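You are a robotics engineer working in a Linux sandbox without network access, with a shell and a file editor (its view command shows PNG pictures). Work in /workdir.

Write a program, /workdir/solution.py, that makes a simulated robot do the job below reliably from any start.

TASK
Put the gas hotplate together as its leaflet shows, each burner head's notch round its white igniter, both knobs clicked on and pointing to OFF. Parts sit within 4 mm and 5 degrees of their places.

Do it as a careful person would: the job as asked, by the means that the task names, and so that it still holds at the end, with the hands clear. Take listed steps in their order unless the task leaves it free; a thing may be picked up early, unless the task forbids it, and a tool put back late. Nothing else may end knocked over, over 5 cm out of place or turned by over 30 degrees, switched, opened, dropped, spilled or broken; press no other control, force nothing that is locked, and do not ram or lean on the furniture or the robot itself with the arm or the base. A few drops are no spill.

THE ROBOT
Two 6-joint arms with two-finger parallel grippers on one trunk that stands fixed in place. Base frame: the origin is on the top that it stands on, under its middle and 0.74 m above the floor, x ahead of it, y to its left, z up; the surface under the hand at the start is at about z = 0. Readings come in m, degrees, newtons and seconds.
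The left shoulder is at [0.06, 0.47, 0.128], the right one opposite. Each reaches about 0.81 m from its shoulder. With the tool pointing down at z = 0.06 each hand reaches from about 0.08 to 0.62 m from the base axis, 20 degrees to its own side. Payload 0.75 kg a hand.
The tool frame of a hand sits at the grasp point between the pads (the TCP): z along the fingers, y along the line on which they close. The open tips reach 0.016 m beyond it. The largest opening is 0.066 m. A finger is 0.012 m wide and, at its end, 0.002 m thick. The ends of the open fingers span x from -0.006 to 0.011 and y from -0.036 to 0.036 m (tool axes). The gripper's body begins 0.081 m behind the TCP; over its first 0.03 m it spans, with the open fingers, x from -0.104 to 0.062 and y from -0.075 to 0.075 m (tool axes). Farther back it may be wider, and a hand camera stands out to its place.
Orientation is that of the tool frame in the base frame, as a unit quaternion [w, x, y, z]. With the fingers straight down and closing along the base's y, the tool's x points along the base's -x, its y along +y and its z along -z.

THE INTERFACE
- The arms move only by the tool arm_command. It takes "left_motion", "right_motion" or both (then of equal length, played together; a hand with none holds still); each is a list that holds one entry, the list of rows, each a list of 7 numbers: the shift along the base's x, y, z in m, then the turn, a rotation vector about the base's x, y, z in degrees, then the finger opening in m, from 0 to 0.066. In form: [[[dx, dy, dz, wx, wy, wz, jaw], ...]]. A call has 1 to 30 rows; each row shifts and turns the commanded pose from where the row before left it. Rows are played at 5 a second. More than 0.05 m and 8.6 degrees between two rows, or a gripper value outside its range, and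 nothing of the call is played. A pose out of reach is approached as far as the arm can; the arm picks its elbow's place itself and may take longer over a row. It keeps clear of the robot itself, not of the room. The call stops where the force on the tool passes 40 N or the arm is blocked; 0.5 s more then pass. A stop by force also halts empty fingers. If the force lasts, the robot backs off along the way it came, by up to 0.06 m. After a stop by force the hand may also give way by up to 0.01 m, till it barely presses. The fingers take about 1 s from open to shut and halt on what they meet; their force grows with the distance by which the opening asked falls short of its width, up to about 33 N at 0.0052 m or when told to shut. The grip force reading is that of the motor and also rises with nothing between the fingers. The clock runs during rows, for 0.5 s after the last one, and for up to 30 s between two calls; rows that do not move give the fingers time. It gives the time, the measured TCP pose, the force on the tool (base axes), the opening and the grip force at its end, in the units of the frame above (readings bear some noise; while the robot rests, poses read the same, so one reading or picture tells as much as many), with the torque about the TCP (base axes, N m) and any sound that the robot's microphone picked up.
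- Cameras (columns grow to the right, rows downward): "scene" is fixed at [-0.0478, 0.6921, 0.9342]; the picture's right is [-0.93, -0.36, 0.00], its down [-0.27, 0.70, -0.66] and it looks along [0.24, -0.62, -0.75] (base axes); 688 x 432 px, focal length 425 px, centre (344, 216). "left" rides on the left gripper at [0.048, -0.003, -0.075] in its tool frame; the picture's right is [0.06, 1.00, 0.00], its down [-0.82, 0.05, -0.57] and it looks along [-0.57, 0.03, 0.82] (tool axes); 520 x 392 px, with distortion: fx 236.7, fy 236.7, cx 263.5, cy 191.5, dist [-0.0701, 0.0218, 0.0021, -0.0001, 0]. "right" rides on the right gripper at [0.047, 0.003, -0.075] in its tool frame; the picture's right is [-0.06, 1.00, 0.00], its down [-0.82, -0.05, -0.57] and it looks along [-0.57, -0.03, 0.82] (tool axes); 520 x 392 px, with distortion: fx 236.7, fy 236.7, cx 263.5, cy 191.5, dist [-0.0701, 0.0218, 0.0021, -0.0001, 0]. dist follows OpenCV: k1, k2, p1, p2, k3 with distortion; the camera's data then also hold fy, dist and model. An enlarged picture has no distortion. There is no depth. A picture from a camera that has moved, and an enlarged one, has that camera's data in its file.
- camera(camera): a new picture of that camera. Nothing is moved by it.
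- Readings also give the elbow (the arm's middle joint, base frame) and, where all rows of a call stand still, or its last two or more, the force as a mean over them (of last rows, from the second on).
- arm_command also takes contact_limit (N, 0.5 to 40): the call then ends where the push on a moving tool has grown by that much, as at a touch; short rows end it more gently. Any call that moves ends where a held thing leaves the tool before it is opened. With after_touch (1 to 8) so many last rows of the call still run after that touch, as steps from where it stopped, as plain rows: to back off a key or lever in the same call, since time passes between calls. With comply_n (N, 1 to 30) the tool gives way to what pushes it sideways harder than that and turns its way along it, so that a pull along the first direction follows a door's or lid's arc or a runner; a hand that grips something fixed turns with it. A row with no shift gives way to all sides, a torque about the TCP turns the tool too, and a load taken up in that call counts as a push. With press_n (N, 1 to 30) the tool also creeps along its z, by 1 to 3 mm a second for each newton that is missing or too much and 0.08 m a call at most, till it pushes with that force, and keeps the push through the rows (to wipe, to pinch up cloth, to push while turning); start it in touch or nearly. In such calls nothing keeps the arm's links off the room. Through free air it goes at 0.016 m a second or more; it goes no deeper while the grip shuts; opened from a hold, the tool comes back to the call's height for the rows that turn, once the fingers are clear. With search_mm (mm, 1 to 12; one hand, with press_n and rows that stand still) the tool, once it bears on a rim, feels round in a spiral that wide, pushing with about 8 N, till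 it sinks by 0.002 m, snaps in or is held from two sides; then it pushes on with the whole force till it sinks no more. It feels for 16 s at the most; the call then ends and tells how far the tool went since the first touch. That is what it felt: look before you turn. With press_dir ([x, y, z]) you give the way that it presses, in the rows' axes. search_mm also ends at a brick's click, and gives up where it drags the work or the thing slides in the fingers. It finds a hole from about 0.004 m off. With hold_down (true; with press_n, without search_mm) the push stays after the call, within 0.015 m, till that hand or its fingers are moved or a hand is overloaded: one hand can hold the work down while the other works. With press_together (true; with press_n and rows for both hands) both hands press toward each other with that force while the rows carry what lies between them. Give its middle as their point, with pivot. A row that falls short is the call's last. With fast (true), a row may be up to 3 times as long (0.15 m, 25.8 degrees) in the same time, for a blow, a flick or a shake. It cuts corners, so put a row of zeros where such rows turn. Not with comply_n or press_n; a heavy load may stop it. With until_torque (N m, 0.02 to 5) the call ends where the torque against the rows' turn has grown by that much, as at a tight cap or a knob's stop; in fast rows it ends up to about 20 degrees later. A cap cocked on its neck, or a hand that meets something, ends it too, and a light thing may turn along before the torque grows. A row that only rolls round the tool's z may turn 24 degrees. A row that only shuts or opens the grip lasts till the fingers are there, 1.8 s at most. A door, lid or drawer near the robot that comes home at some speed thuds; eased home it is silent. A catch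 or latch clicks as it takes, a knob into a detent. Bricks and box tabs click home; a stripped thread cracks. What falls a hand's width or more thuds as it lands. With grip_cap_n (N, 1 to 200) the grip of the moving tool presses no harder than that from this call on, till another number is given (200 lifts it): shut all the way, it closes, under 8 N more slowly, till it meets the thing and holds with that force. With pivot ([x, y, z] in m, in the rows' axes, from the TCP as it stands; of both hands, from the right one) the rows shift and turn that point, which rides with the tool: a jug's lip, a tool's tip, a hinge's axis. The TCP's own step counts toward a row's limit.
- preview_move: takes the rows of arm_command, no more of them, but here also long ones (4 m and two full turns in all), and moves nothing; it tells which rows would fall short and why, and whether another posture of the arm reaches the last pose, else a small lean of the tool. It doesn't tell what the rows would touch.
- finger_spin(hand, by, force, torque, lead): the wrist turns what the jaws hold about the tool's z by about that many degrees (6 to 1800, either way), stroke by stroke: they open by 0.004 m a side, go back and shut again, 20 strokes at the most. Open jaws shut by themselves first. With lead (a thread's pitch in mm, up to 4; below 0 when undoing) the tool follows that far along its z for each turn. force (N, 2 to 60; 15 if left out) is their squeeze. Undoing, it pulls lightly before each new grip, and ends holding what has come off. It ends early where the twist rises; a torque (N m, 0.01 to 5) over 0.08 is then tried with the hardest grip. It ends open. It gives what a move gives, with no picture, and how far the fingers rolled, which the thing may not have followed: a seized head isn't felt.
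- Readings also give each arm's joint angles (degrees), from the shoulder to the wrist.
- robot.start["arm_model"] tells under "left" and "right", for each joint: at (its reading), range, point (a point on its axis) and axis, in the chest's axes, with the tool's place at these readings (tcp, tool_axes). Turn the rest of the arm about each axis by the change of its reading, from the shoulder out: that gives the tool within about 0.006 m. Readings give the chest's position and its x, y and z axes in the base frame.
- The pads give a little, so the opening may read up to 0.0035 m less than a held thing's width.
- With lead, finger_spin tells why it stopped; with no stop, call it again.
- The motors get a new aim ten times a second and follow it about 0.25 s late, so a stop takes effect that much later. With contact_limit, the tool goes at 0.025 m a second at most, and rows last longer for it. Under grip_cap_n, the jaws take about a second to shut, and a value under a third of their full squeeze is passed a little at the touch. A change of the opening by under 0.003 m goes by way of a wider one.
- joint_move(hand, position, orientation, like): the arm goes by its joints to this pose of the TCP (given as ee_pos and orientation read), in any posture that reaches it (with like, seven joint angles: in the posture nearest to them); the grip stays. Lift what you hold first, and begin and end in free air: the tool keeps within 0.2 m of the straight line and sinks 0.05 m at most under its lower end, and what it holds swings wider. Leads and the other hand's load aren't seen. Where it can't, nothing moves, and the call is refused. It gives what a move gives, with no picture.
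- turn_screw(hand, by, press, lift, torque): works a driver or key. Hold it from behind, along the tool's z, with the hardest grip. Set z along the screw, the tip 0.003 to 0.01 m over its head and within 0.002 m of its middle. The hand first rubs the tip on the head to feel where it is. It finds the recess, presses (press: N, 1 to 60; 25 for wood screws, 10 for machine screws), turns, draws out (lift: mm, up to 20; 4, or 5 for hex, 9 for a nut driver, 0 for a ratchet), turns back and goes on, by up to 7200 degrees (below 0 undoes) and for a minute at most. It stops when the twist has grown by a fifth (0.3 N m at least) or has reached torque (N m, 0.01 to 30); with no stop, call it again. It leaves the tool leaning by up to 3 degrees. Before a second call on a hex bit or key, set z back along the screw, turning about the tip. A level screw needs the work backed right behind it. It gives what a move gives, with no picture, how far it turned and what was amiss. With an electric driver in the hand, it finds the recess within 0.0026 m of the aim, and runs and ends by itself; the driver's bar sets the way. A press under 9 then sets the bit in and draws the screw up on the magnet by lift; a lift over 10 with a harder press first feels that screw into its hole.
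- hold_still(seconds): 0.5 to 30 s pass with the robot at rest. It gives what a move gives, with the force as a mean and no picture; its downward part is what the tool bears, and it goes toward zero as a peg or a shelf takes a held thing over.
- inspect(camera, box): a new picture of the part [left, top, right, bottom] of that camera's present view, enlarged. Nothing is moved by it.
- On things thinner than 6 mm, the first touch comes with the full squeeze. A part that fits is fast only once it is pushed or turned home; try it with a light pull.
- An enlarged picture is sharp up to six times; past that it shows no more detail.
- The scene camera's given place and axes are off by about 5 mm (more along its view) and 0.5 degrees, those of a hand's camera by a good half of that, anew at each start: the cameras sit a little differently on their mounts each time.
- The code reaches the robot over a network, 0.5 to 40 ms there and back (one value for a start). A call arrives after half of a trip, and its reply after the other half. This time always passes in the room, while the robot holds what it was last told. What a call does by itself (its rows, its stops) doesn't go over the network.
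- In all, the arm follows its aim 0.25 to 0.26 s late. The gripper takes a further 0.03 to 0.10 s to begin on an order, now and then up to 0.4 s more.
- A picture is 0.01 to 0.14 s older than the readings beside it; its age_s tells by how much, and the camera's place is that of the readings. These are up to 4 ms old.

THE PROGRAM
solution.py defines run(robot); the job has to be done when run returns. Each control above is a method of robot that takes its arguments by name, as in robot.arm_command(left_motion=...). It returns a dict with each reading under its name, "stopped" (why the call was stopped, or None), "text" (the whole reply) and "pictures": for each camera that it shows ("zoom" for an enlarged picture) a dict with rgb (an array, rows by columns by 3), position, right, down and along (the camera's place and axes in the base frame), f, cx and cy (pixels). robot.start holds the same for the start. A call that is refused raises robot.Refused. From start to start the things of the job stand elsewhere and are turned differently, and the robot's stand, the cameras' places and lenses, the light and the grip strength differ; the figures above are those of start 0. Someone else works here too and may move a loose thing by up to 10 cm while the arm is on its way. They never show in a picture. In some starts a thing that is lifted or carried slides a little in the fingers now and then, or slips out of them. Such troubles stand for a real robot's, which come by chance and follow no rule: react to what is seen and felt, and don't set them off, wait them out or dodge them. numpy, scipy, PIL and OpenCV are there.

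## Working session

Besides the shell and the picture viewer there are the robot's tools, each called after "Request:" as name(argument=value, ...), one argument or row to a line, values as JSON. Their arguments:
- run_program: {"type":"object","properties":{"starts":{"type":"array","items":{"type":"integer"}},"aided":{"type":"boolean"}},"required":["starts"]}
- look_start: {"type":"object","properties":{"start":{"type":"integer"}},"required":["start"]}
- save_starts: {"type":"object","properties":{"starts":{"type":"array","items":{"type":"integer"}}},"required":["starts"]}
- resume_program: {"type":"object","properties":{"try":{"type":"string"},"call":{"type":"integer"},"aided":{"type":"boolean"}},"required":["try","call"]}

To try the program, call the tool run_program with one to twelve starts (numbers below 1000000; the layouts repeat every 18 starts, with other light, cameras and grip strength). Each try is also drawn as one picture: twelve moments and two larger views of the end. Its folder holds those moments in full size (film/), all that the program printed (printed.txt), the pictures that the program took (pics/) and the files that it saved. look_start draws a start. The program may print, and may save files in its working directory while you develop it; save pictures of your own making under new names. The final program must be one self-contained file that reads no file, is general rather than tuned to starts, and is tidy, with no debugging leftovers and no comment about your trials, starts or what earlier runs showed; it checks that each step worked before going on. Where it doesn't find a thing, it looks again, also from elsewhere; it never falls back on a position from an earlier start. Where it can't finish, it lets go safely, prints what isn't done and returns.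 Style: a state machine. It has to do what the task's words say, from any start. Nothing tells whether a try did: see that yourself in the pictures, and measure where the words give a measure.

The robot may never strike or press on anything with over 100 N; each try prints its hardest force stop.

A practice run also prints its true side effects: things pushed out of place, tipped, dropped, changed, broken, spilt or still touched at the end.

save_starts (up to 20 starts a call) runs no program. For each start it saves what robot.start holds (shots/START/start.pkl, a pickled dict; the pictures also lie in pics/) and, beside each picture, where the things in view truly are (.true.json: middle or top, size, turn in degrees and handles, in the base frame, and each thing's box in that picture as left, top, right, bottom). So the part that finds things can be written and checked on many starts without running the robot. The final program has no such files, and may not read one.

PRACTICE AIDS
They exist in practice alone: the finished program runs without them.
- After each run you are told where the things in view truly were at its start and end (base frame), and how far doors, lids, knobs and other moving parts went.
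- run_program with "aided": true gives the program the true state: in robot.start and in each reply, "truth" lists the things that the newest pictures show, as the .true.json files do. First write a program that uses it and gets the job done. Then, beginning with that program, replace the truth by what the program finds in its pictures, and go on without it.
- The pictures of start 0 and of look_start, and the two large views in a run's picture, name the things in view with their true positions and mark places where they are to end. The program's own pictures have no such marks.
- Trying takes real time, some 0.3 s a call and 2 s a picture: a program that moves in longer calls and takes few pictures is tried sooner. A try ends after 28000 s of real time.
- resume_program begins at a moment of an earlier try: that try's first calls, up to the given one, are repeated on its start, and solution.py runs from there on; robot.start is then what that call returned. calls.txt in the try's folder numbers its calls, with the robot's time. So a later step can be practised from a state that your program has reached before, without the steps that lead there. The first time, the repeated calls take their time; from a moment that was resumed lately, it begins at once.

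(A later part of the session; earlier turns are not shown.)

```bash
cd /workdir; cat src/d_view.py src/e_chain.py src/f_arm.py
```

```text
# --------------------------------------------------------------------------
# Pictures, and fitting shapes to them
# --------------------------------------------------------------------------

def camera_frame(picture):
    axes = np.array([picture["right"], picture["down"], picture["along"]], float).T
    return pose(1000 * np.array(picture["position"]), turn(*turn_of(axes)))


def toned(rgb):
    """Colours on a scale that gives dark things as much contrast as bright ones."""
    return 100 * np.log(rgb.astype(np.float32) + 30)


def edge_field(tone, blur=1.0, faint=1.0):
    """Sharp edges as doubled-angle direction vectors of length up to one."""
    detail = cv2.GaussianBlur(tone, (0, 0), blur) - 0.8 * cv2.GaussianBlur(tone, (0, 0), 3 * blur)
    gx = cv2.Sobel(detail, cv2.CV_32F, 1, 0, scale=1 / 8)
    gy = cv2.Sobel(detail, cv2.CV_32F, 0, 1, scale=1 / 8)
    xx, yy, xy = (cv2.transform(product, np.full((1, 3), 1 / 3))
                  for product in (gx * gx, gy * gy, gx * gy))
    strongest = cv2.dilate(xx + yy, np.ones((3, 3), np.uint8))
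    scale = np.sqrt((xx + yy) * strongest) + faint ** 2
    return np.dstack([(xx - yy) / scale, 2 * xy / scale])


def match(field, pixels, normals):
    """For each shift (as a place in the field), how well the edges at pixels + shift agree."""
    pixels = np.round(pixels).astype(int)
    low = np.minimum(pixels.min(0), 0)
    high = np.maximum(pixels.max(0), 0)
    stencil = np.zeros((*(high - low + 1)[::-1], 2), np.float32)
    nx, ny = normals.T
    np.add.at(stencil, (pixels[:, 1] - low[1], pixels[:, 0] - low[0]),
              np.c_[nx * nx - ny * ny, 2 * nx * ny] / len(pixels))
    padded = cv2.copyMakeBorder(field, -low[1], high[1], -low[0], high[0], cv2.BORDER_CONSTANT)
    return cv2.matchTemplate(padded, stencil, cv2.TM_CCORR)


class View:
    """An undistorted picture, its camera's pose and a mask of what is in the way."""

    def __init__(self, picture, frame):
        self.rgb = np.ascontiguousarray(picture["rgb"], np.uint8)
        self.tone = toned(self.rgb)
        self.smooth = cv2.GaussianBlur(np.sqrt(self.rgb.astype(np.float32) + 20) * 20, (0, 0), 0.7)
        self.f = float(picture["f"])
        self.centre = np.array([picture["cx"], picture["cy"]]) - 0.5
        self.size = np.array(self.rgb.shape[1::-1])
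        self.frame = frame
        self.hidden = np.zeros(self.rgb.shape[:2], np.uint8)

    def local(self, points):
        return (np.asarray(points, float) - self.frame[:3, 3]) @ self.frame[:3, :3]

    def project(self, points):
        local = self.local(points)
        return self.centre + self.f * local[..., :2] / np.maximum(local[..., 2:], 1.0)

    def project_plane(self, plane, grid):
        """The pixels of a grid of (x, y) on a plane."""
        lens = np.array([[self.f, 0, self.centre[0]], [0, self.f, self.centre[1]], [0, 0, 1]])
        scaled = cv2.transform(grid, lens @ (inv(self.frame) @ plane)[:3, [0, 1, 3]])
        return scaled[..., :2] / np.maximum(scaled[..., 2:], 1.0)

    def scale_at(self, point):
        """Pixels per mm."""
        return self.f / max(self.local(point)[2], 30.0)

    def on_level(self, pixels, z):
        """Where the rays through the pixels meet the level z."""
        pixels = np.atleast_2d(pixels)
        rays = np.c_[(pixels - self.centre) / self.f, np.ones(len(pixels))] @ self.frame[:3, :3].T
        return self.frame[:3, 3] + rays * (z - self.frame[2, 3]) / np.minimum(rays[:, 2:], -1e-3)

    def silhouette(self, hulls, frame):
        mask = np.zeros_like(self.hidden)
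        for hull in hulls:
            points = apply(frame, hull)
            points = points[self.local(points)[:, 2] > 8]
            if len(points) > 2:
                pixels = np.round(self.project(points)).astype(np.int32)
                cv2.fillConvexPoly(mask, cv2.convexHull(pixels), 1)
        return mask

    def hide(self, hulls, frame, margin=2.0):
        """Masks what a thing covers, and margin mm round it."""
        clear = cv2.distanceTransform(1 - self.silhouette(hulls, frame), cv2.DIST_L2, 3)
        self.hidden[clear < 2 + margin * self.scale_at(frame[:3, 3])] = 1

    def free(self, pixels):
        """Which of the pixels are in the picture and not masked."""
        (cols, rows), (width, height) = np.moveaxis(pixels, -1, 0), self.size
        inside = (cols > 3) & (rows > 3) & (cols < width - 4) & (rows < height - 4)
        spot = tuple(np.where(inside, values + 0.5, 0).astype(int) for values in (rows, cols))
        return inside & (self.hidden[spot] == 0)

    def sample(self, image, pixels):
        return cv2.remap(image, pixels.astype(np.float32), None, cv2.INTER_LINEAR,
                         borderMode=cv2.BORDER_REPLICATE)

    def outline(self, shape, frame):
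        """The edge samples that can be seen: their numbers, places, pixels and normals."""
        eye = apply(inv(frame), self.frame[:3, 3])
        points, tangents = shape.contour(eye)
        pixels = self.project(apply(frame, points))
        index = np.flatnonzero(self.free(pixels))
        index = index[shape.shows(points[index], eye)]
        points, pixels = points[index], pixels[index]
        along = unit(self.project(apply(frame, points + 0.1 * tangents[index])) - pixels)
        return index, points, pixels, along[:, ::-1] * [1, -1]

    def edges_across(self, pixels, normals, reach):
        """Offsets along each normal at which an edge may lie, and how clear each is (0 to 1)."""
        steps = np.arange(-reach - 4, reach + 5)
        across = pixels[:, None] + steps[:, None] * normals[:, None]
        along = (normals[:, ::-1] * [1, -1])[:, None]
        strips = [self.sample(self.smooth, across + k * along) for k in (-1.5, 0, 1.5)]
        profile = sum(strips) / 3
        slope = norm(profile[:, 2:] - profile[:, :-2], axis=2) / 2
        skew = norm(strips[2] - strips[0], axis=2)[:, 4:-4] / 3
        before, here, after = slope[:, 2:-4], slope[:, 3:-3], slope[:, 4:-2]
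        rise = here - np.minimum(slope[:, :-6], slope[:, 6:])
        peak = (here >= before) & (here > after) & (skew < 0.5 * here + 0.5) & (rise > 0.4 * here)
        offset = steps[4:-4] + 0.5 * (after - before) / np.maximum(2 * here - before - after, 1e-3)
        clarity = np.clip((rise - 0.8) / 2.5, 0, 1) * peak * self.free(across[:, 4:-4])
        return np.where(peak, offset, 0), clarity

    def slide(self, shape, frame, reach):
        """The frame shifted across the view by up to reach mm to where the edges agree best."""
        _, points, pixels, normals = self.outline(shape, frame)
        if len(points) < 12:
            return frame, 0.0
        scale = self.scale_at(apply(frame, points.mean(0)))
        shrink = min(1.0, 1.2 / scale)
        size = tuple(np.round(self.size * shrink).astype(int))
        field = edge_field(cv2.resize(self.tone, size, interpolation=cv2.INTER_AREA))
        field[cv2.resize(self.hidden, size, interpolation=cv2.INTER_NEAREST) > 0] = 0
        middle = np.round(pixels.mean(0) * shrink)
        score = match(field, (pixels + 0.5) * shrink - 0.5 - middle, normals)
        score = cv2.GaussianBlur(score, (0, 0), 0.8)
        rows, cols = np.indices(score.shape)
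        score[np.hypot(cols - middle[0], rows - middle[1]) > reach * scale * shrink] = -1
        _, best, _, spot = cv2.minMaxLoc(score)
        shift = self.frame[:3, :2] @ (spot - middle) / (scale * shrink)
        return pose(shift) @ frame, best


class Fit:
    """The pose at which a shape lies on the edges in some views.

    guess and spread (standard deviations of its shift and turn) hold what the
    edges leave open; slack is how far (mm) an edge may be from its start.
    """

    def __init__(self, views, shape, guess, spread, slack=2.0, start=None):
        self.frame = guess if start is None else start
        self.support, self.count, self.info = 0.0, 0, np.zeros((6, 6))
        prior = np.diag(1 / np.square(np.array(spread, float)))
        for stage in (1.0, 0.6, 0.35, 0.2, 0.0, 0.0):
            found = [self._search(view, shape, slack * stage) for view in views]
            found = [edges for edges in found if edges]
            if not found:
                self.support, self.count = 0.0, 0
                return
            for _ in range(4):
                rows, miss, weight, hit = map(np.concatenate, zip(*map(self._equations, found)))
                self.info = rows.T @ (rows * weight[:, None])
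                pull = rows.T @ (weight * miss) - prior @ between(guess, self.frame)
                self.frame = moved(self.frame, np.linalg.solve(self.info + prior, pull))
            self.support, self.count = float(hit.mean()), len(hit)

    def _search(self, view, shape, slack):
        _, points, pixels, normals = view.outline(shape, self.frame)
        if len(points) < 12:
            return None
        scale = view.scale_at(apply(self.frame, points.mean(0)))
        width = max(slack * scale, 0.15 * scale, 0.8)
        offset, clarity = view.edges_across(pixels, normals, int(2.5 * width) + 2)
        return view, points, pixels, normals, offset, clarity, width

    def _equations(self, found):
        view, points, pixels, normals, offset, clarity, width = found
        places = apply(self.frame, points)
        now = view.project(places)
        apart = offset - np.sum((now - pixels) * normals, axis=1, keepdims=True)
        likely = clarity * np.exp(-0.5 * (apart / width) ** 2)
        total = likely.sum(1)
        inward = -np.sum(normals * (now - view.centre), axis=1) / view.f
        slope = np.c_[normals, inward] @ view.frame[:3, :3].T * view.f / view.local(places)[:, 2:]
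        rows = np.c_[slope, np.radians(np.cross(places - self.frame[:3, 3], slope))]
        miss = (likely * apart).sum(1) / (total + 1e-9)
        return rows, miss, total / (total + 0.15) / width ** 2, likely.max(1) > 0.25


# --------------------------------------------------------------------------
# The arms
# --------------------------------------------------------------------------

class Chain:
    """Kinematics of one arm, from the robot's own description of it."""

    def __init__(self, model, chest):
        self.used = [k for k, (low, high) in enumerate(model["range"]) if high > low]
        self.rest = np.array(model["at"])[self.used]
        self.limits = np.array(model["range"])[self.used]
        self.points = apply(chest, 1000 * np.array(model["point"])[self.used])
        self.axes = unit(np.array(model["axis"])[self.used] @ chest[:3, :3].T)
        axes = turn(*turn_of(np.array(model["tool_axes"]).T))
        self.tool = chest @ pose(1000 * np.array(model["tcp"]), axes)

    def forward(self, joints):
        """Tool pose, its change per degree of each joint, and the places of the joints."""
        turns = Rotation.from_rotvec(self.axes * (joints - self.rest)[:, None], degrees=True)
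        rot, at = np.eye(3), np.zeros(3)
        points, axes = np.zeros((2, 6, 3))
        for k, own in enumerate(turns.as_matrix()):
            points[k], axes[k] = rot @ self.points[k] + at, rot @ self.axes[k]
            rot = rot @ own
            at = points[k] - rot @ self.points[k]
        tool = pose(at, rot) @ self.tool
        return tool, np.c_[np.radians(np.cross(axes, tool[:3, 3] - points)), axes].T, points

    def solve(self, tool, joints):
        """Joint angles near the given ones that reach the pose, or None."""
        for _ in range(30):
            now, jacobian, _ = self.forward(joints)
            step = between(now, tool)
            if norm(step) < 0.01:
                return joints
            change = np.linalg.solve(jacobian.T @ jacobian + 1e-4 * np.eye(6), jacobian.T @ step)
            joints = joints + change * min(1, 20 / np.abs(change).max())
        return None

    def room(self, joints):
        """Degrees left to the nearest end of a joint's range."""
        if joints is None:
            return -180.0
        return min((joints - self.limits[:, 0]).min(), (self.limits[:, 1] - joints).min())


class Trouble(Exception):
    """A step has not worked."""


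class Stuck(Trouble):
    """Something holds the hand down."""


class Arm:
    """One arm with its camera. Poses given and taken are the true ones, not the read ones."""

    FRICTION = np.array([0.12, 1.0, 0.35, 0.1, 0.2, 0.12])   # degrees that each joint trails
    HEAVY = np.array([False, True, True, False, False, False])
    OPEN = 66.0

    def __init__(self, robot, side):
        self.robot, self.side = robot, side
        start = robot.start
        chest = pose(1000 * np.array(start["chest position"]),
                     turn(*turn_of(np.array(start["chest axes"]).T)))
        self.chain = Chain(start["arm_model"][side], chest)
        self.shoulder = self.chain.points[1]
        self.offsets = np.zeros(6)    # true less read joint angles
        self.fix = np.eye(4)          # what the offsets leave over at the place of work
        self.lag = np.zeros(6)        # commanded less read joint angles, apart from the sag
        self.grip = None              # pose of what is held, in the tool's frame
        self.unloaded = None          # upward force on the way down, while nothing bears the tool
        self.jaw = self.OPEN
        self.sounds = ""
        self._take(start)
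        self.lens = start["pictures"][side]
        self.given_mount = inv(self.chain.forward(self.joints)[0]) @ camera_frame(self.lens)
        self.mount = self.given_mount

    def _take(self, reply):
        def reading(name):
            return np.array(reply[f"{self.side}_{name}"], float)

        read = pose(1000 * reading("ee_pos"),
                    Rotation.from_quat(np.roll(reading("orientation"), -1)).as_matrix())
        self._take_pose(read, reading("joint angles")[self.chain.used])
        self.gap = 1000 * float(reading("finger_gap"))
        self.force = reading("mean force" if f"{self.side}_mean force" in reply else "force")

    def _take_pose(self, read, near):
        joints = self.chain.solve(read, near)
        self.joints = near if joints is None else joints

    @property
    def tool(self):
        return self.tool_at(self.joints)

    def tool_at(self, joints):
        return self.fix @ self.chain.forward(joints + self.offsets)[0]

    def hulls(self):
        """Boxes round the arm's links, for masking it in pictures."""
        tool, _, joints = self.chain.forward(self.joints)
        knots, cube = [joints[0], joints[2], joints[4], tool[:3, 3]], block(*[(-45, 45)] * 3)
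        return [np.vstack([a + cube, b + cube]) for a, b in zip(knots, knots[1:])]

    def outward(self, point):
        """Heading from the shoulder to a point."""
        return heading(np.asarray(point)[:2] - self.shoulder[:2])

    def drawn_in(self, tool, radius):
        """The pose brought to within a radius of the shoulder, and within reach."""
        out = (tool[:3, 3] - self.shoulder) * (1, 1, 0)
        for pull in max(norm(out) - radius, 0) + np.arange(0, 200, 8):
            nearer = pose(-pull * unit(out)) @ tool
            if self.room(nearer) > 2:
                return nearer
        return tool

    def posture(self, tool):
        """Read joint angles, with elbow and wrist up, for a true pose; None if there are none."""
        chain, tool = self.chain, inv(self.fix) @ tool
        swing = wrap(self.outward(tool[:3, 3]) - self.outward(chain.tool[:3, 3]))
        joints = chain.rest + [swing * chain.axes[0, 2], 0, 0, 0, 0, 0]
        now, jacobian, _ = chain.forward(joints)
        joints[5] += wrap(yaw_of(tool) - yaw_of(now)) * jacobian[5, 5]
        joints = chain.solve(tool, joints)
        return None if joints is None else wrap(joints - self.offsets)

    def room(self, tool):
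        """Degrees that the joints have left at a pose, a straight elbow counting as an end."""
        joints = self.posture(tool)
        return -180.0 if joints is None else min(self.chain.room(joints), (joints[2] - 28) / 2)

    def route(self, goals, speed=40.0):
        """Joint angles on the way through the poses, going round the shoulder."""
        path = [self.joints]
        for goal in goals:
            path += self._leg(path[-1], goal, speed)
        return path

    def move(self, *goals, speed=40.0):
        """Goes through the poses; a joint that turns back is led by its friction."""
        path = self.route(goals, speed)
        lag, aims = self.lag, [self.joints + self.lag]
        for before, after in zip(path, path[1:]):
            way = np.sign(after - before)
            missing = np.maximum(self.FRICTION - lag * way, 0)
            lead = way * missing * np.minimum(1, np.abs(after - before) / 0.15)
            lag = lag + lead
            if len(aims) == 1 and np.abs(lead).max() > 0.5:
                aims.append(before + lag)
            aims.append(after + lag)
        self._play(aims)
        wanted, short = path[-1] - path[0], path[-1] - self.joints
        followed = (short * np.sign(wanted) < 0.4 * np.abs(wanted)) & (np.abs(wanted) > 0.08)
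        self.lag = np.clip(np.where(followed, lag, self.lag), -self.FRICTION, self.FRICTION)

    def _leg(self, first, goal, speed):
        last = self.posture(goal)
        if self.chain.room(last) < 1.5:
            raise Trouble("a pose is out of reach")
        start, end = (self.chain.forward(joints)[0] for joints in (first, last))
        polar = np.array([[norm(p[:2] - self.shoulder[:2]), self.outward(p), p[2]]
                          for p in (start[:3, 3], end[:3, 3])])
        count = max(norm(end[:3, 3] - start[:3, 3]) / speed, np.abs(last - first).max() / 7)
        path = [first]
        for share in np.linspace(0, 1, int(1.5 * count) + 2)[1:-1]:
            share = share * share * (3 - 2 * share)
            radius, angle, z = polar[0] + share * (polar[1] - polar[0])
            at = np.r_[self.shoulder[:2], z] + turn(z=angle) @ (radius, 0, 0)
            blend = first + share * (last - first)
            joints = self.chain.solve(pose(at, self.chain.forward(blend)[0][:3, :3]), blend)
            path.append(joints if self.chain.room(joints) > 1.5 else blend)
        return path[1:] + [last]

    def _sag(self, joints):
        """Degrees by which the arm's weight bends each joint."""
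        tool, _, points = self.chain.forward(joints)
        wrist, tip = (norm(point[:2] - self.shoulder[:2]) for point in (points[4], tool[:3, 3]))
        return np.array([0, wrist / 420, 0.3, 0, (tip - wrist) / 230, 0])

    def _play(self, aims, rest=2):
        """Plays commanded joint angles, the first being the present ones, as rows."""
        tools = [self.chain.forward(aim - self._sag(aim))[0] for aim in aims]
        rows = []
        for before, after in zip(tools, tools[1:]):
            step = between(before, after)
            parts = int(max(norm(step[:3]) / 49, norm(step[3:]) / 8.4)) + 1
            rows += [np.r_[step[:3] / 1000, step[3:]] / parts] * parts
        rows = [[*map(float, row), self.jaw / 1000] for row in rows + [np.zeros(6)] * rest]
        for first in range(0, len(rows), 30):
            motion = {f"{self.side}_motion": [rows[first:first + 30]]}
            reply = self.robot.arm_command(**motion)
            self._take(reply)
            self.sounds += str(reply.get("heard", ""))
            stop = reply["stopped"] or next((key for key in reply if "out of reach" in key), None)
            if stop:
                self.lag = np.zeros(6)
                raise Trouble(stop)
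        self.lag = aims[-1] - self.joints

    def ease(self):
        """Takes the command back up till the tool bears only lightly."""
        for _ in range(10):
            if self.force[2] - self.unloaded > 3.5:
                lag, jacobian = self.lag, self.chain.forward(self.joints)[1]
                up = np.linalg.solve(jacobian, (0, 0, 1.2, 0, 0, 0))
                self._play([self.joints + lag, self.joints + lag + up])
                self.lag = lag

    def set_jaw(self, opening):
        self.jaw = float(np.clip(opening, 0, self.OPEN))
        self._play([self.joints + self.lag], rest=4)

    def _tip(self):
        """The point that counts, in the tool's frame: the held part's foot, else the fingertips."""
        return pose(FINGERTIP if self.grip is None else self.grip[:3, 3])

    def miss(self, goal):
        """The step from the tip to where it is when the tool is at a pose."""
        return between(self.tool @ self._tip(), goal @ self._tip())

    def nudge(self, goal, drop=0.0):
        """A small step toward a pose, taken sideways by the light joints and down by drop."""
        tool = self.tool
        jacobian = self.chain.forward(self.joints + self.offsets)[1]
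        rows = jacobian.copy()
        rows[:3] += np.cross(np.radians(jacobian[3:].T), tool[:3, :3] @ self._tip()[:3, 3]).T
        weights = np.array([1, 1, 0.05, 0.5, 0.5, 1])
        rows *= weights[:, None]
        effort = np.diag(np.where(self.HEAVY, 30, 0.2))
        sideways = np.linalg.solve(rows.T @ rows + effort ** 2,
                                   rows.T @ (weights * self.miss(goal) * [1, 1, 0, 1, 1, 1]))
        self.move(raised(moved(tool, 0.8 * jacobian @ sideways), -drop))

    def settle(self, goal, within, nudges=8):
        """Nudges the tool till it is over or under the pose."""
        for _ in range(nudges):
            miss = self.miss(goal)
            if norm(miss[:2]) < within and abs(miss[5]) < 0.6 * within:
                return
            self.nudge(goal)

    def approach(self, goal, within):
        """Comes down to a pose through free air, by ever shorter steps."""
        for _ in range(12):
            above = -self.miss(goal)[2]
            if above > 9:
                self.move(raised(goal, 0.3 * above + 2))
            elif above > 0.7:
                self.nudge(goal, min(above, 0.6 * above + 0.6))
        self.settle(goal, within)
        self.unloaded = None

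    def lower(self, goal, push, steer_to=np.inf):
        """Feels its way down toward a pose till something bears push newtons.

        The tool is steered while it is over steer_to mm above the pose, and is then left to
        whatever guides it.
        """
        if self.unloaded is None:
            self.unloaded = self.force[2]
        sinking = True
        for _ in range(120):
            above, borne = -self.miss(goal)[2], self.force[2] - self.unloaded
            if borne > push + 2 * sinking or above < 0.3:
                break
            drop = min(above, 1.8)
            if above > steer_to and borne < 2.5:
                self.nudge(goal, drop)
            else:
                self.move(raised(self.tool, -drop))
            sinking = above + self.miss(goal)[2] > 0.75 * drop
            if sinking and abs(self.force[2] - self.unloaded) < 3:
                self.unloaded += 0.4 * (self.force[2] - self.unloaded)
        self.ease()

    def rise(self, height, pull=15):
        """Goes straight up, at first by short steps that take up the friction without straying.

        Gives up where the tool stays put under a pull of so many newtons.
        """
        start, done = self.tool, 0.0
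        self.unloaded = None
        for _ in range(25):
            self.move(raised(start, min(1.7 * max(done, 0) + 2, height)))
            before, done = done, self.tool[2, 3] - start[2, 3]
            if done > height - 1.5:
                return
            if done - before < 0.7 and self.force[2] < -pull:
                break
        for _ in range(8):
            if self.force[2] < -4:
                self.move(raised(self.tool, -1))
        raise Stuck("the hand does not come up")

    def let_down(self):
        """Lowers what is held straight down till something bears it."""
        if self.grip is not None:
            self.lower(raised(self.tool, -apply(self.tool, FINGERTIP)[2]), push=4)

    def let_go(self):
        self.grip = None
        if self.jaw < self.gap + 3 < self.OPEN:
            self.set_jaw(self.gap + 14)

    def look(self, points=None, box=None):
        """A view enlarged on some points or a box of pixels, with the fingers masked."""
        if box is None:
            box = box_round(View(self.lens, self.tool @ self.mount), points)
        picture = self.robot.inspect(camera=self.side, box=box)["pictures"]["zoom"]
        self._take_pose(camera_frame(picture) @ inv(self.given_mount), self.joints)
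        view = View(picture, self.tool @ self.mount)
        view.hide(finger_shape(self.gap).hulls, self.tool, margin=1.0)
        return view


def box_round(view, points):
    """The box of pixels that holds what the view can show of the points."""
    low, high = np.zeros(2), view.size
    if points is not None:
        pixels = view.project(points)
        low = np.clip(pixels.min(0), 0, view.size - view.size / 6)
        high = np.clip(pixels.max(0), low + view.size / 6, view.size)
    return [int(value) for value in (*low, *high)]
```

```bash
cd /workdir; cat src/g_find.py src/h_bench.py
```

```text
# --------------------------------------------------------------------------
# Finding and measuring things
# --------------------------------------------------------------------------

WORKTOP = np.array([[-80.0, -720.0], [800.0, 720.0]])
LYING = (10, 10, 2, 0.3, 0.3, 6)    # spread of a pose that rests on a level
LOOSE = (4, 4, 4, 4, 4, 4)          # spread of a pose that may be askew


class Overhead:
    """A view redrawn as seen square to a plane, in which to search for outlines that lie flat."""

    def __init__(self, view, grain, plane, low, high):
        self.view, self.grain, self.plane, self.fields = view, grain, plane, {}
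        self.grid = np.dstack(np.meshgrid(*[np.arange(a, b, grain, dtype=np.float32)
                                            for a, b in zip(low, high)]))
        scale = view.scale_at(view.on_level(view.size / 2, plane[2, 3])[0])
        self.tone = cv2.GaussianBlur(view.tone, (0, 0), max(0.4 * grain * scale, 0.3))

    @classmethod
    def of_worktop(cls, view, grain):
        seen = view.on_level(block((0, view.size[0]), (0, view.size[1]), (0,))[:, :2], 0)
        seen = np.vstack([seen, view.on_level(view.project(seen), 110)])[:, :2]
        low = np.clip(seen.min(0), WORKTOP[0], WORKTOP[1] - 50)
        return cls(view, grain, np.eye(4), low, np.clip(seen.max(0), low + 50, WORKTOP[1]))

    def field(self, z):
        if z not in self.fields:
            view = self.view
            pixels = view.project_plane(self.plane @ pose((0, 0, z)), self.grid)
            field = edge_field(view.sample(self.tone, pixels))
            self.fields[z] = field * view.free(pixels)[..., None]
        return self.fields[z]

    def search(self, plan, level, yaws, least, count):
        """Up to count (score, pose) of an outline that stands on a level, best first."""
        plan = np.vstack(plan)
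        best = np.full(self.grid.shape[:2], -1, np.float32)
        best_yaw = np.zeros_like(best)
        for yaw in yaws:
            rot, score = turn(z=yaw)[:2, :2], 0
            for z in np.unique(plan[:, 2]):
                edges = plan[plan[:, 2] == z]
                normals = (edges[:, 3:5] @ rot.T)[:, ::-1] * [1, -1]
                score += len(edges) / len(plan) * match(
                    self.field(level + z), edges[:, :2] @ rot.T / self.grain, normals)
            score = cv2.GaussianBlur(score, (0, 0), 0.7)
            best_yaw[score > best] = yaw
            best = np.maximum(best, score)
        found = []
        while len(found) < count and best.max() > least:
            _, score, _, (col, row) = cv2.minMaxLoc(best)
            place = pose((*self.grid[row, col], level), turn(z=best_yaw[row, col]))
            found.append((score, self.plane @ place))
            cv2.circle(best, (col, row), int(np.abs(plan[:, :2]).max() / self.grain), -1, -1)
        return found


def search_askew(view, kind, near, reach):
    """Poses, the likeliest first, in which a part may lie at any slant and height near a place."""
    grain = min(kind.radius / 15, 2.4)
    half = np.full(2, reach + kind.radius)
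    yaws = range(0, 90, 5) if kind is GRATE else (0,)
    found = []
    for slant in range(0, 34 if kind is GRATE else 56, 11):
        for bearing in np.linspace(0, 360, max(slant // 2, 1), endpoint=False):
            plane = pose((*near[:2], 50), turn(z=bearing) @ turn(y=slant))
            overhead = Overhead(view, grain, plane, -half, half)
            depth = 50 + 0.7 * reach * np.sin(np.radians(slant))
            for level in np.arange(-depth, depth, 13).round():
                found += overhead.search(kind.plan, level, yaws, 0.15, 3)
    return [frame for _, frame in sorted(found, key=lambda entry: -entry[0])]


def around(kind, frame, margin):
    """Points that enclose a part."""
    return apply(frame, drum(kind.radius + margin, 0, kind.height))


def redness(view, frame):
    """The share of red where a knob's skirt would be."""
    pixels = view.project(apply(frame, circle(13, 12, 24)[:, :3]))
    red, green, blue = view.sample(view.rgb, pixels[None])[0].astype(float).T
    free = view.free(pixels)
    return np.sum((red > 1.9 * np.maximum(green, blue)) & free) / max(free.sum(), 1)


def facing(view, kind, frame):
    """The frame turned about its axis to where the part's marks show best."""
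    marks = Shape([kind.marks], kind.shape.solid, [])
    width = max(0.6 * view.scale_at(frame[:3, 3]), 1.0)

    def score(turned):
        _, points, pixels, normals = view.outline(marks, turned)
        if not len(points):
            return 0.0
        offset, clarity = view.edges_across(pixels, normals, int(2 * width) + 1)
        return (clarity * np.exp(-0.5 * (offset / width) ** 2)).max(1).sum()

    return max((frame @ pose(rot=turn(z=yaw)) for yaw in range(0, 360, 3)), key=score)


def measure(view, kind, guess, reach, spread, turned=False):
    """Fits a part that is within reach mm of a guess; if turned, it may point any way."""
    fits = []
    if not kind.period:
        spread = (*spread[:5], 0.01)
    for start in (guess, view.slide(kind.shape, guess, reach)[0]):
        middle = apply(start, (0, 0, kind.height / 2))
        level = apply(guess, (0, 0, kind.height / 2))[2]
        start = pose(view.on_level(view.project(middle), level)[0] - middle) @ start
        if turned and kind.marks is not None:
            centred = Fit([view], kind.shape, start, spread).frame
            start = facing(view, kind, centred)
        fits.append(Fit([view], kind.shape, start, spread))
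    best = max(fits, key=lambda fit: fit.support).frame
    ray = best[:3, 3] - view.frame[:3, 3]
    for start in (guess, pose(-0.03 * ray) @ best, pose(0.03 * ray) @ best):
        fits.append(Fit([view], kind.shape, start, spread, slack=0.5))
    return max(fits, key=lambda fit: fit.support)


def measure_tipped(view, kind, guess, reach, pivot):
    """Fits a part that may have tipped about a pivot: far about its y, less so about its x."""
    best = measure(view, kind, guess, reach, LOOSE)
    near, far = np.arange(-20, 21, 5), np.arange(30, 61, 10)
    for swing in sorted(block(near, np.r_[near, far, -far], (0,)), key=norm)[1:]:
        if best.support > 0.78:
            break
        fit = measure(view, kind, pivot @ pose(rot=turn(*swing)) @ inv(pivot) @ guess, 6, LOOSE)
        if fit.support > best.support + 0.05 and fit.count > 50:
            best = fit
    return best


def measure_load(arm, kind):
    """Measures how a part sits in a hand, where it may have slid or swung; gives the view."""
    view = arm.look(around(kind, arm.tool @ arm.grip, 8))
    fit = measure_tipped(view, kind, arm.tool @ arm.grip, 8, arm.tool @ pose(FINGERTIP - (0, 0, 3)))
    if fit.support < 0.6:
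        return None
    arm.grip = inv(arm.tool) @ fit.frame
    return view


def in_place(kind, frame, seat):
    """Whether a part's pose is that of its seat, with some room to spare."""
    off = frame[:3, 3] - seat[:3, 3]
    twist = wrap(yaw_of(frame) - yaw_of(seat), kind.period) if kind.period else 0
    return norm(off[:2]) < 3.3 and abs(off[2]) < 2.2 and np.hypot(tilt_of(frame), twist) < 4


def believable(view, kind, fit):
    """Whether a fit has found a part of this kind, seen well enough to be sure."""
    eye = view.frame[:3, 3] - fit.frame[:3, 3]
    in_view = view.free(view.project(around(kind, fit.frame, 0))).mean()
    if fit.count < (60 if in_view > 0.6 else 200) or unit(eye)[2] < 0.55:
        return False
    return fit.support > 0.62 and (redness(view, fit.frame) > 0.5) == (kind is KNOB)


# --------------------------------------------------------------------------
# What is known of the worktop
# --------------------------------------------------------------------------

AHEAD = [60, 0, 460, 300]    # the part of a hand's picture that the fingers leave fairly free


@dataclass(eq=False)
class Part:
    kind: Kind
    frame: np.ndarray
    burner: int = 0    # 1 or -1 once it sits on the left or the right burner

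    @property
    def lies_flat(self):
        """Whether it lies level on the worktop."""
        return self.frame[2, 3] < 8 and tilt_of(self.frame) < 5


class Bench:
    """The hotplate, the leaflet, the parts, and the cameras' ways of finding them."""

    def __init__(self, robot):
        self.robot = robot
        self.arms = [Arm(robot, side) for side in ("left", "right")]
        self.lens = robot.start["pictures"]["scene"]
        self.scene_frame = camera_frame(self.lens)
        self.plate = self.leaflet = None
        self.parts = []
        self.hints = []      # (kind, place) at which a lacking part may be
        self.mishaps = []    # poses of the tool at which something went wrong

    def scene(self, points=None):
        """The scene camera's view, enlarged on some points."""
        box = box_round(View(self.lens, self.scene_frame), points)
        picture = self.robot.inspect(camera="scene", box=box)["pictures"]["zoom"]
        view = View(picture, self.scene_frame)
        for arm in self.arms:
            view.hide(arm.hulls(), np.eye(4))
        return view

    def clearance(self, points, but=None):
        """How far the points stay from everything but the worktop and one part."""
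        things = [(part.kind.shape, part.frame) for part in self.parts if part is not but]
        things += [(PLATE, self.plate), (LEAFLET, self.leaflet)]
        distances = [shape.solid(*apply(inv(frame), points).T).min()
                     for shape, frame in things if frame is not None]
        return min(stand_solid(*points.T).min(), *distances, 1000)

    def travel(self, arm, goal, load=None):
        """Takes the hand over a pose by the lowest way that keeps it and its load clear."""
        points = hand_points(arm.gap)
        if load:
            points = np.vstack([points, apply(arm.grip, load.kind.shape.edges[::3, :3]),
                                apply(arm.grip, np.vstack(load.kind.shape.hulls)[::3])])
        start, ways = arm.tool, []
        for level in (45, 70, 95, 110, 125, 160, 200):
            ends = [raised(end, max(level - apply(end, points)[:, 2].min(), 0))
                    for end in (start, goal)]
            for radius in (None, 480, 400, 300):
                way = [arm.drawn_in(end, np.inf) for end in ends]
                way[1:1] = [arm.drawn_in(end, radius) for end in ends if radius]
                if min(map(arm.room, way)) < 2:
                    continue
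                path = arm.route(way, 25)[len(arm.route(way[:1], 25)) - 1:]
                swept = np.vstack([apply(arm.tool_at(joints), points) for joints in path])
                ways.append((self.clearance(swept, load), way))
                if ways[-1][0] > 18:
                    break
            if ways and ways[-1][0] > 18:
                break
        if not ways or max(clear for clear, _ in ways) < 3:
            raise Trouble("no clear way for the hand")
        best = max(clear for clear, _ in ways)
        way = next(way for clear, way in ways if clear > min(best - 2, 18))
        for _ in range(4):
            if way[0][2, 3] - arm.tool[2, 3] > 5:
                arm.move(way[0])
        arm.move(*way[1:], speed=22 if load else 40)

    @staticmethod
    def station(arm, angle, radius, height, pitch):
        """A pose given round the arm's shoulder, the angle counting toward the other arm."""
        rot = turn(z=-np.sign(arm.shoulder[1]) * angle)
        return pose(np.r_[arm.shoulder[:2], height] + rot @ (radius, 0, 0),
                    rot @ turn(y=-pitch) @ TOOL_DOWN)

    def park(self, arm):
        """Takes the hand up and over to its own side."""
        arm.fix = np.eye(4)
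        rest = self.station(arm, -25, 250, 190, 0)
        if norm(between(arm.tool, rest)) > 30:
            self.travel(arm, rest)

    def call_on(self, arm):
        """Gives an arm the worktop to itself, and opens its hand."""
        for other in self.arms:
            if other is not arm:
                self.park(other)
        arm.fix, arm.jaw = np.eye(4), arm.OPEN

    def nearest_arms(self, point):
        return sorted(self.arms, key=lambda arm: norm(point[:2] - arm.shoulder[:2]))

    def lookouts(self):
        """Ways to look at the middle of the worktop: the scene camera, then each hand's."""
        yield self.scene
        for arm in self.arms:
            self.call_on(arm)
            self.travel(arm, self.station(arm, 60, 300, 300, 15))
            yield arm.look

    def hotplate(self):
        """The shape of the hotplate with the parts that sit on it."""
        return joined(PLATE, [(part.kind.shape, inv(self.plate) @ part.frame)
                              for part in self.parts if part.burner])

    def find_plate(self, look):
        """Searches a camera's view for the hotplate; tells whether it is found."""
        overhead = Overhead.of_worktop(look(), grain=3.5)
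        for _, guess in overhead.search(PLATE_PLAN, PLATE_HEIGHT, range(0, 360, 2), 0.15, 2):
            fit = Fit([look(apply(guess, 1.08 * PLATE.hulls[0]))], self.hotplate(), guess,
                      (20, 20, 15, 3, 3, 5), slack=5)
            if fit.support > 0.5 and fit.count > 200:
                self.move_plate(pose((*fit.frame[:2, 3], PLATE_HEIGHT), turn(z=yaw_of(fit.frame))))
                return True
        return False

    def move_plate(self, frame):
        for part in self.parts:
            if part.burner:
                part.frame = frame @ inv(self.plate) @ part.frame
        self.plate = frame

    def plate_has_moved(self):
        view, shape = self.scene(apply(self.plate, 1.1 * PLATE.hulls[0])), self.hotplate()
        fit = Fit([view], shape, self.plate, (10, 10, 1, 0.3, 0.3, 2), slack=4)
        shift = norm(between(self.plate, fit.frame)[:2])
        return fit.count > 250 and (fit.support < 0.4 or shift > 9)

    def find_leaflet(self, look):
        """Looks for the board behind the hotplate, so as to keep the hands off it."""
        view = look(apply(self.plate, block((80, 400), (-380, 380), (-62, 210))))
        view.hide(PLATE.hulls, self.plate)
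        starts = []
        for x, y, yaw in block((130, 190), (-100, 0, 100), range(-9, 10, 3)):
            guess = self.plate @ pose((x, y, -PLATE_HEIGHT), turn(z=yaw))
            start, score = view.slide(LEAFLET, guess, 70)
            middle = apply(start, (76, 0, 132))
            shift = view.on_level(view.project(middle), 132)[0] - middle
            starts.append((score, pose(shift) @ start))
        starts.sort(key=lambda entry: -entry[0])
        fit = max((Fit([view], LEAFLET, start, (50, 50, 0.3, 0.03, 0.03, 8), slack=10)
                   for _, start in starts[:8]), key=lambda fit: fit.support)
        if fit.support > 0.45:
            self.leaflet = fit.frame
        return fit.support > 0.45

    def sight_fingers(self, arm):
        """Corrects the camera's place on the hand by where it sees the fingertips."""
        shifts = []
        for opening in (66, 45, 30):
            arm.set_jaw(opening)
            fingers = finger_shape(arm.gap)
            view = arm.look(apply(arm.tool, block((-8, 18), (-42, 42), (-8, 18))))
            view.frame = arm.given_mount
            view.hidden[:] = 0
            view.smooth = np.minimum(view.smooth, 230) / 5
            starts = [view.slide(fingers, pose(depth * view.frame[:3, 2]), 8)[0]
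                      for depth in (-4, 0, 4)]
            fit = max((Fit([view], fingers, np.eye(4), (4, 4, 4, 0.1, 0.1, 0.3), start=start)
                       for start in starts), key=lambda fit: fit.support)
            if fit.support > 0.6:
                shifts.append(between(np.eye(4), fit.frame))
        arm.set_jaw(arm.OPEN)
        if shifts:
            arm.mount = inv(moved(np.eye(4), np.median(shifts, axis=0))) @ arm.given_mount
        return bool(shifts)

    def aim(self, arm, target, distance, yaw, pitch):
        """Points a hand's camera at a place, if it can; yaw counts from straight out."""
        rot = turn(z=arm.outward(target) + yaw) @ turn(y=-pitch) @ TOOL_DOWN
        camera = pose(rot=rot) @ arm.mount
        goal = arm.drawn_in(pose(target - distance * camera[:3, 2] - camera[:3, 3], rot), np.inf)
        if arm.room(goal) < 2 or self.clearance(apply(goal, hand_points(arm.OPEN))) < 35:
            return False
        self.travel(arm, goal)
        return True

    def sight_plate(self, arm):
        """Views the hotplate from several postures; gives (arm, joints, hotplate in camera)."""
        side = np.sign(apply(inv(self.plate), arm.shoulder)[1])
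        sightings, fingers_seen = [], False
        self.call_on(arm)
        for x, y, distance, yaw, pitch in (
                (-30, 30, 230, 50, -5), (-60, 0, 190, 55, -5), (-30, 60, 200, -70, -10),
                (-40, 60, 270, -10, 15), (-30, 80, 180, 0, -20), (-30, 70, 200, 120, -10),
                (-40, 70, 220, 80, 12)):
            if not self.aim(arm, apply(self.plate, (x, side * y, 0)), distance, side * yaw, pitch):
                continue
            fingers_seen = fingers_seen or self.sight_fingers(arm)
            view = arm.look(box=AHEAD)
            fits = []
            for twist in (-4, 0, 4):
                start = view.slide(PLATE, self.plate @ pose(rot=turn(z=twist)), 45)[0]
                fits.append(Fit([view], PLATE, start, (20, 20, 20, 6, 6, 6), slack=5))
            fit = max(fits, key=lambda fit: fit.support)
            if fit.support > 0.6 and fit.count > 200:
                sightings.append((arm, arm.joints, inv(view.frame) @ fit.frame))
        self.park(arm)
        return sightings if fingers_seen else []

    def calibrate(self, sightings):
        """Solves for the joint offsets and the hotplate's pose; gives the mean miss in mm."""
        def unpack(values):
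            plate = moved(self.plate, np.r_[values[:2], 0, 0, 0, values[2]])
            own = dict(zip(self.arms, values[3:].reshape(2, 12)))
            return (plate, {arm: own[arm][:6] for arm in own},
                    {arm: moved(np.eye(4), own[arm][6:]) @ arm.mount for arm in own})

        def misses(values):
            plate, offsets, mounts = unpack(values)
            return np.array([
                between(plate, arm.chain.forward(joints + offsets[arm])[0] @ mounts[arm] @ seen)
                for arm, joints, seen in sightings])

        spread = np.r_[15, 15, 2, np.tile([2, 0.7, 0.7, 4, 4, 5, 0.2, 0.2, 0.2, 0.3, 0.3, 0.2], 2)]
        noise = np.array([0.5, 0.5, 0.5, 0.15, 0.15, 0.15])
        values = least_squares(lambda v: np.r_[(misses(v) / noise).ravel(), v / spread],
                               np.zeros(len(spread)), loss="soft_l1", f_scale=2).x
        miss = norm(misses(values)[:, :3], axis=1).mean()
        plate, offsets, mounts = unpack(values)
        self.move_plate(plate)
        for arm in self.arms:
            arm.offsets, arm.mount = offsets[arm], mounts[arm]
        return miss

    def correct_scene_camera(self):
        """Shifts and turns the scene camera so that it sees the hotplate where it is."""
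        view, shape = self.scene(apply(self.plate, 1.15 * PLATE.hulls[0])), self.hotplate()
        start = view.slide(shape, self.plate, 35)[0]
        fit = Fit([view], shape, start, (20, 20, 15, 3, 3, 5), slack=5)

        def misses(step):
            placed = moved(self.scene_frame, step) @ inv(self.scene_frame) @ fit.frame
            return np.r_[between(self.plate, placed) / (1, 1, 1, 0.3, 0.3, 0.1),
                         step / (6, 6, 6, 0.5, 0.5, 0.5)]

        if fit.support > 0.5:
            self.scene_frame = moved(self.scene_frame, least_squares(misses, np.zeros(6)).x)

    def lacking(self):
        return [kind for kind in LEAFLET_ORDER if sum(p.kind is kind for p in self.parts) < 2]

    def taken(self, kind, frame):
        """Whether something known is already where this part would be."""
        middle = apply(frame, (0, 0, kind.height / 2))
        fixtures = [(PLATE, self.plate)] + [(LEAFLET, self.leaflet)] * (self.leaflet is not None)
        if any(shape.solid(*apply(inv(place), middle)) < 3 for shape, place in fixtures):
            return True
        if any(norm(middle[:2] - arm.shoulder[:2]) < 90 for arm in self.arms):
            return True
        return any(norm(middle[:2] - part.frame[:2, 3]) < 0.6 * max(kind.radius, part.kind.radius)
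                   for part in self.parts)

    def rests(self, kind, frame, within):
        """Whether a new part at this pose would lie on something, neither afloat nor sunk in."""
        if any(part.kind is kind and norm(part.frame[:3, 3] - frame[:3, 3]) < kind.height
               for part in self.parts):
            return False
        points = apply(frame, np.vstack([kind.shape.edges[::3, :3], *kind.shape.hulls]))
        lowest, clear = points[:, 2].min(), self.clearance(points)
        on_worktop = abs(lowest) < within + 4 and clear > -within
        return on_worktop or (0 < lowest < 110 and abs(clear) < within)

    def add(self, kind, frame):
        self.parts.append(Part(kind, frame))
        self.hints = [(hinted, place) for hinted, place in self.hints
                      if hinted is not kind or norm(place[:2] - frame[:2, 3]) > 60]

    def forget(self, part, place):
        """Takes a part for lost, to be looked for near a place."""
        if part in self.parts:
            self.parts.remove(part)
            self.hints.insert(0, (part.kind, place))

    def spot(self, arm):
        """Adds the parts that a hand sees lying on the worktop, each checked in a close view."""
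        view = arm.look()
        view.hide(PLATE.hulls, self.plate)
        overhead = Overhead.of_worktop(view, grain=1.25)
        for kind in (PAN, GRATE, KNOB, HEAD, CAP):
            if kind not in self.lacking():
                continue
            yaws = range(0, 90, 3) if kind is GRATE else (0,)
            for _, guess in overhead.search(kind.plan, 0, yaws, 0.25, 4):
                if kind not in self.lacking() or self.taken(kind, guess):
                    continue
                if (redness(view, guess) > 0.5) != (kind is KNOB):
                    continue
                close = arm.look(around(kind, guess, 20))
                fit = measure(close, kind, guess, 8, LYING, turned=True)
                if self.taken(kind, fit.frame):
                    continue
                if believable(close, kind, fit):
                    self.add(kind, fit.frame)
                elif fit.support > 0.75 and fit.count > 60:
                    self.hints.append((kind, fit.frame[:3, 3]))

    def spot_askew(self, arm, kind, near, reach=110):
        """Adds a part that a hand sees near a place, lying on or against something."""
        view = arm.look(drum(reach + kind.radius, 0, 90, near[:2]))
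        guesses = []
        for guess in search_askew(view, kind, near, reach):
            if len(guesses) < 30 and self.rests(kind, guess, within=14):
                if sum(norm(guess[:3, 3] - other[:3, 3]) < 15 for other in guesses) < 6:
                    guesses.append(guess)
        fits = [measure(view, kind, guess, 5, LOOSE, turned=True) for guess in guesses]
        fits = [fit for fit in fits if fit.support > 0.5 and self.rests(kind, fit.frame, within=7)]
        for fit in sorted(fits, key=lambda fit: -fit.support * min(fit.count, 120))[:3]:
            close = arm.look(around(kind, fit.frame, 15))
            guess = measure(close, kind, fit.frame, 3, LOOSE, turned=True).frame
            fit = measure_tipped(close, kind, guess, 3, guess)
            if believable(close, kind, fit) and self.rests(kind, fit.frame, within=5):
                self.add(kind, fit.frame)
                return

    def sweep(self, arm, stations):
        """Looks down on the worktop from some stations, as long as a part is lacking."""
        for station in stations:
            if self.lacking():
                self.call_on(arm)
                self.travel(arm, self.station(arm, *station))
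                self.spot(arm)

    def circle_round(self, place, distance):
        """Takes the nearer hand's camera to up to three sides of a place, yielding at each."""
        arm, sides = self.nearest_arms(place)[0], 0
        self.call_on(arm)
        side = np.sign(arm.shoulder[1])
        for yaw, pitch in ((0, -15), (110, -10), (-70, -10), (55, -5), (-120, -15), (0, 12)):
            if sides < 3 and self.aim(arm, place, distance, side * yaw, pitch):
                sides += 1
                yield arm

    def follow_hints(self):
        """Looks closely at the places where a lacking part may be."""
        for _ in range(8):
            self.hints = [hint for hint in self.hints if hint[0] in self.lacking()]
            if not self.hints:
                return
            (kind, place), known = self.hints.pop(0), len(self.parts)
            for arm in self.circle_round(np.r_[place[:2], 40], 240):
                self.spot(arm)
                if len(self.parts) == known:
                    self.spot_askew(arm, kind, place)
                if len(self.parts) > known:
                    break
            self.hints = [(hinted, other) for hinted, other in self.hints
                          if hinted is not kind or norm(other[:2] - place[:2]) > 40]

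    def seated(self, kind, burner):
        return next((p for p in self.parts if p.kind is kind and p.burner == burner), None)

    def seat(self, kind, burner):
        """The pose in which a part belongs; a cap goes by its head."""
        seat = self.plate @ pose((kind.seat[0], burner * BURNER_Y, kind.seat[1]))
        if kind is CAP and self.seated(HEAD, burner):
            seat[:2, 3] = apply(self.seated(HEAD, burner).frame, (0, 0, HEAD.height))[:2]
        return seat

    def take_bearings(self, arm, views):
        """Corrects the arm by where the hotplate shows in its views; tells whether it does."""
        shape = self.hotplate()
        starts = (self.plate, views[0].slide(shape, self.plate, 12)[0])
        fit = max((Fit(views, shape, self.plate, (5, 5, 5, 0.1, 0.1, 0.5), start=start)
                   for start in starts), key=lambda fit: fit.support)
        if fit.support < 0.5 or fit.count < 60:
            return False
        arm.fix = self.plate @ inv(fit.frame) @ arm.fix
        return True

    def misplaced(self, burner):
        """The parts of a burner that most views of it do not show in their places."""
        parts = [self.seated(kind, burner) for kind in reversed(LEAFLET_ORDER)]
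        votes = {part: 0 for part in parts if part}
        middle = apply(self.plate, (-20, burner * BURNER_Y, 10))
        for arm in self.circle_round(middle, 190) if votes else ():
            if not self.take_bearings(arm, [arm.look(box=AHEAD)]):
                continue
            for count, part in enumerate(votes):
                view = arm.look(around(part.kind, part.frame, 8))
                for above in list(votes)[:count]:
                    view.hide(above.kind.shape.hulls, above.frame, margin=0.5)
                fit = measure(view, part.kind, part.frame, 2, (2, 2, 1, 1, 1, 3))
                if fit.count > 50:
                    right = in_place(part.kind, fit.frame, self.seat(part.kind, burner))
                    votes[part] += 1 if right and fit.support > 0.5 else -1
        return [part for part, vote in votes.items() if vote < 0]
```

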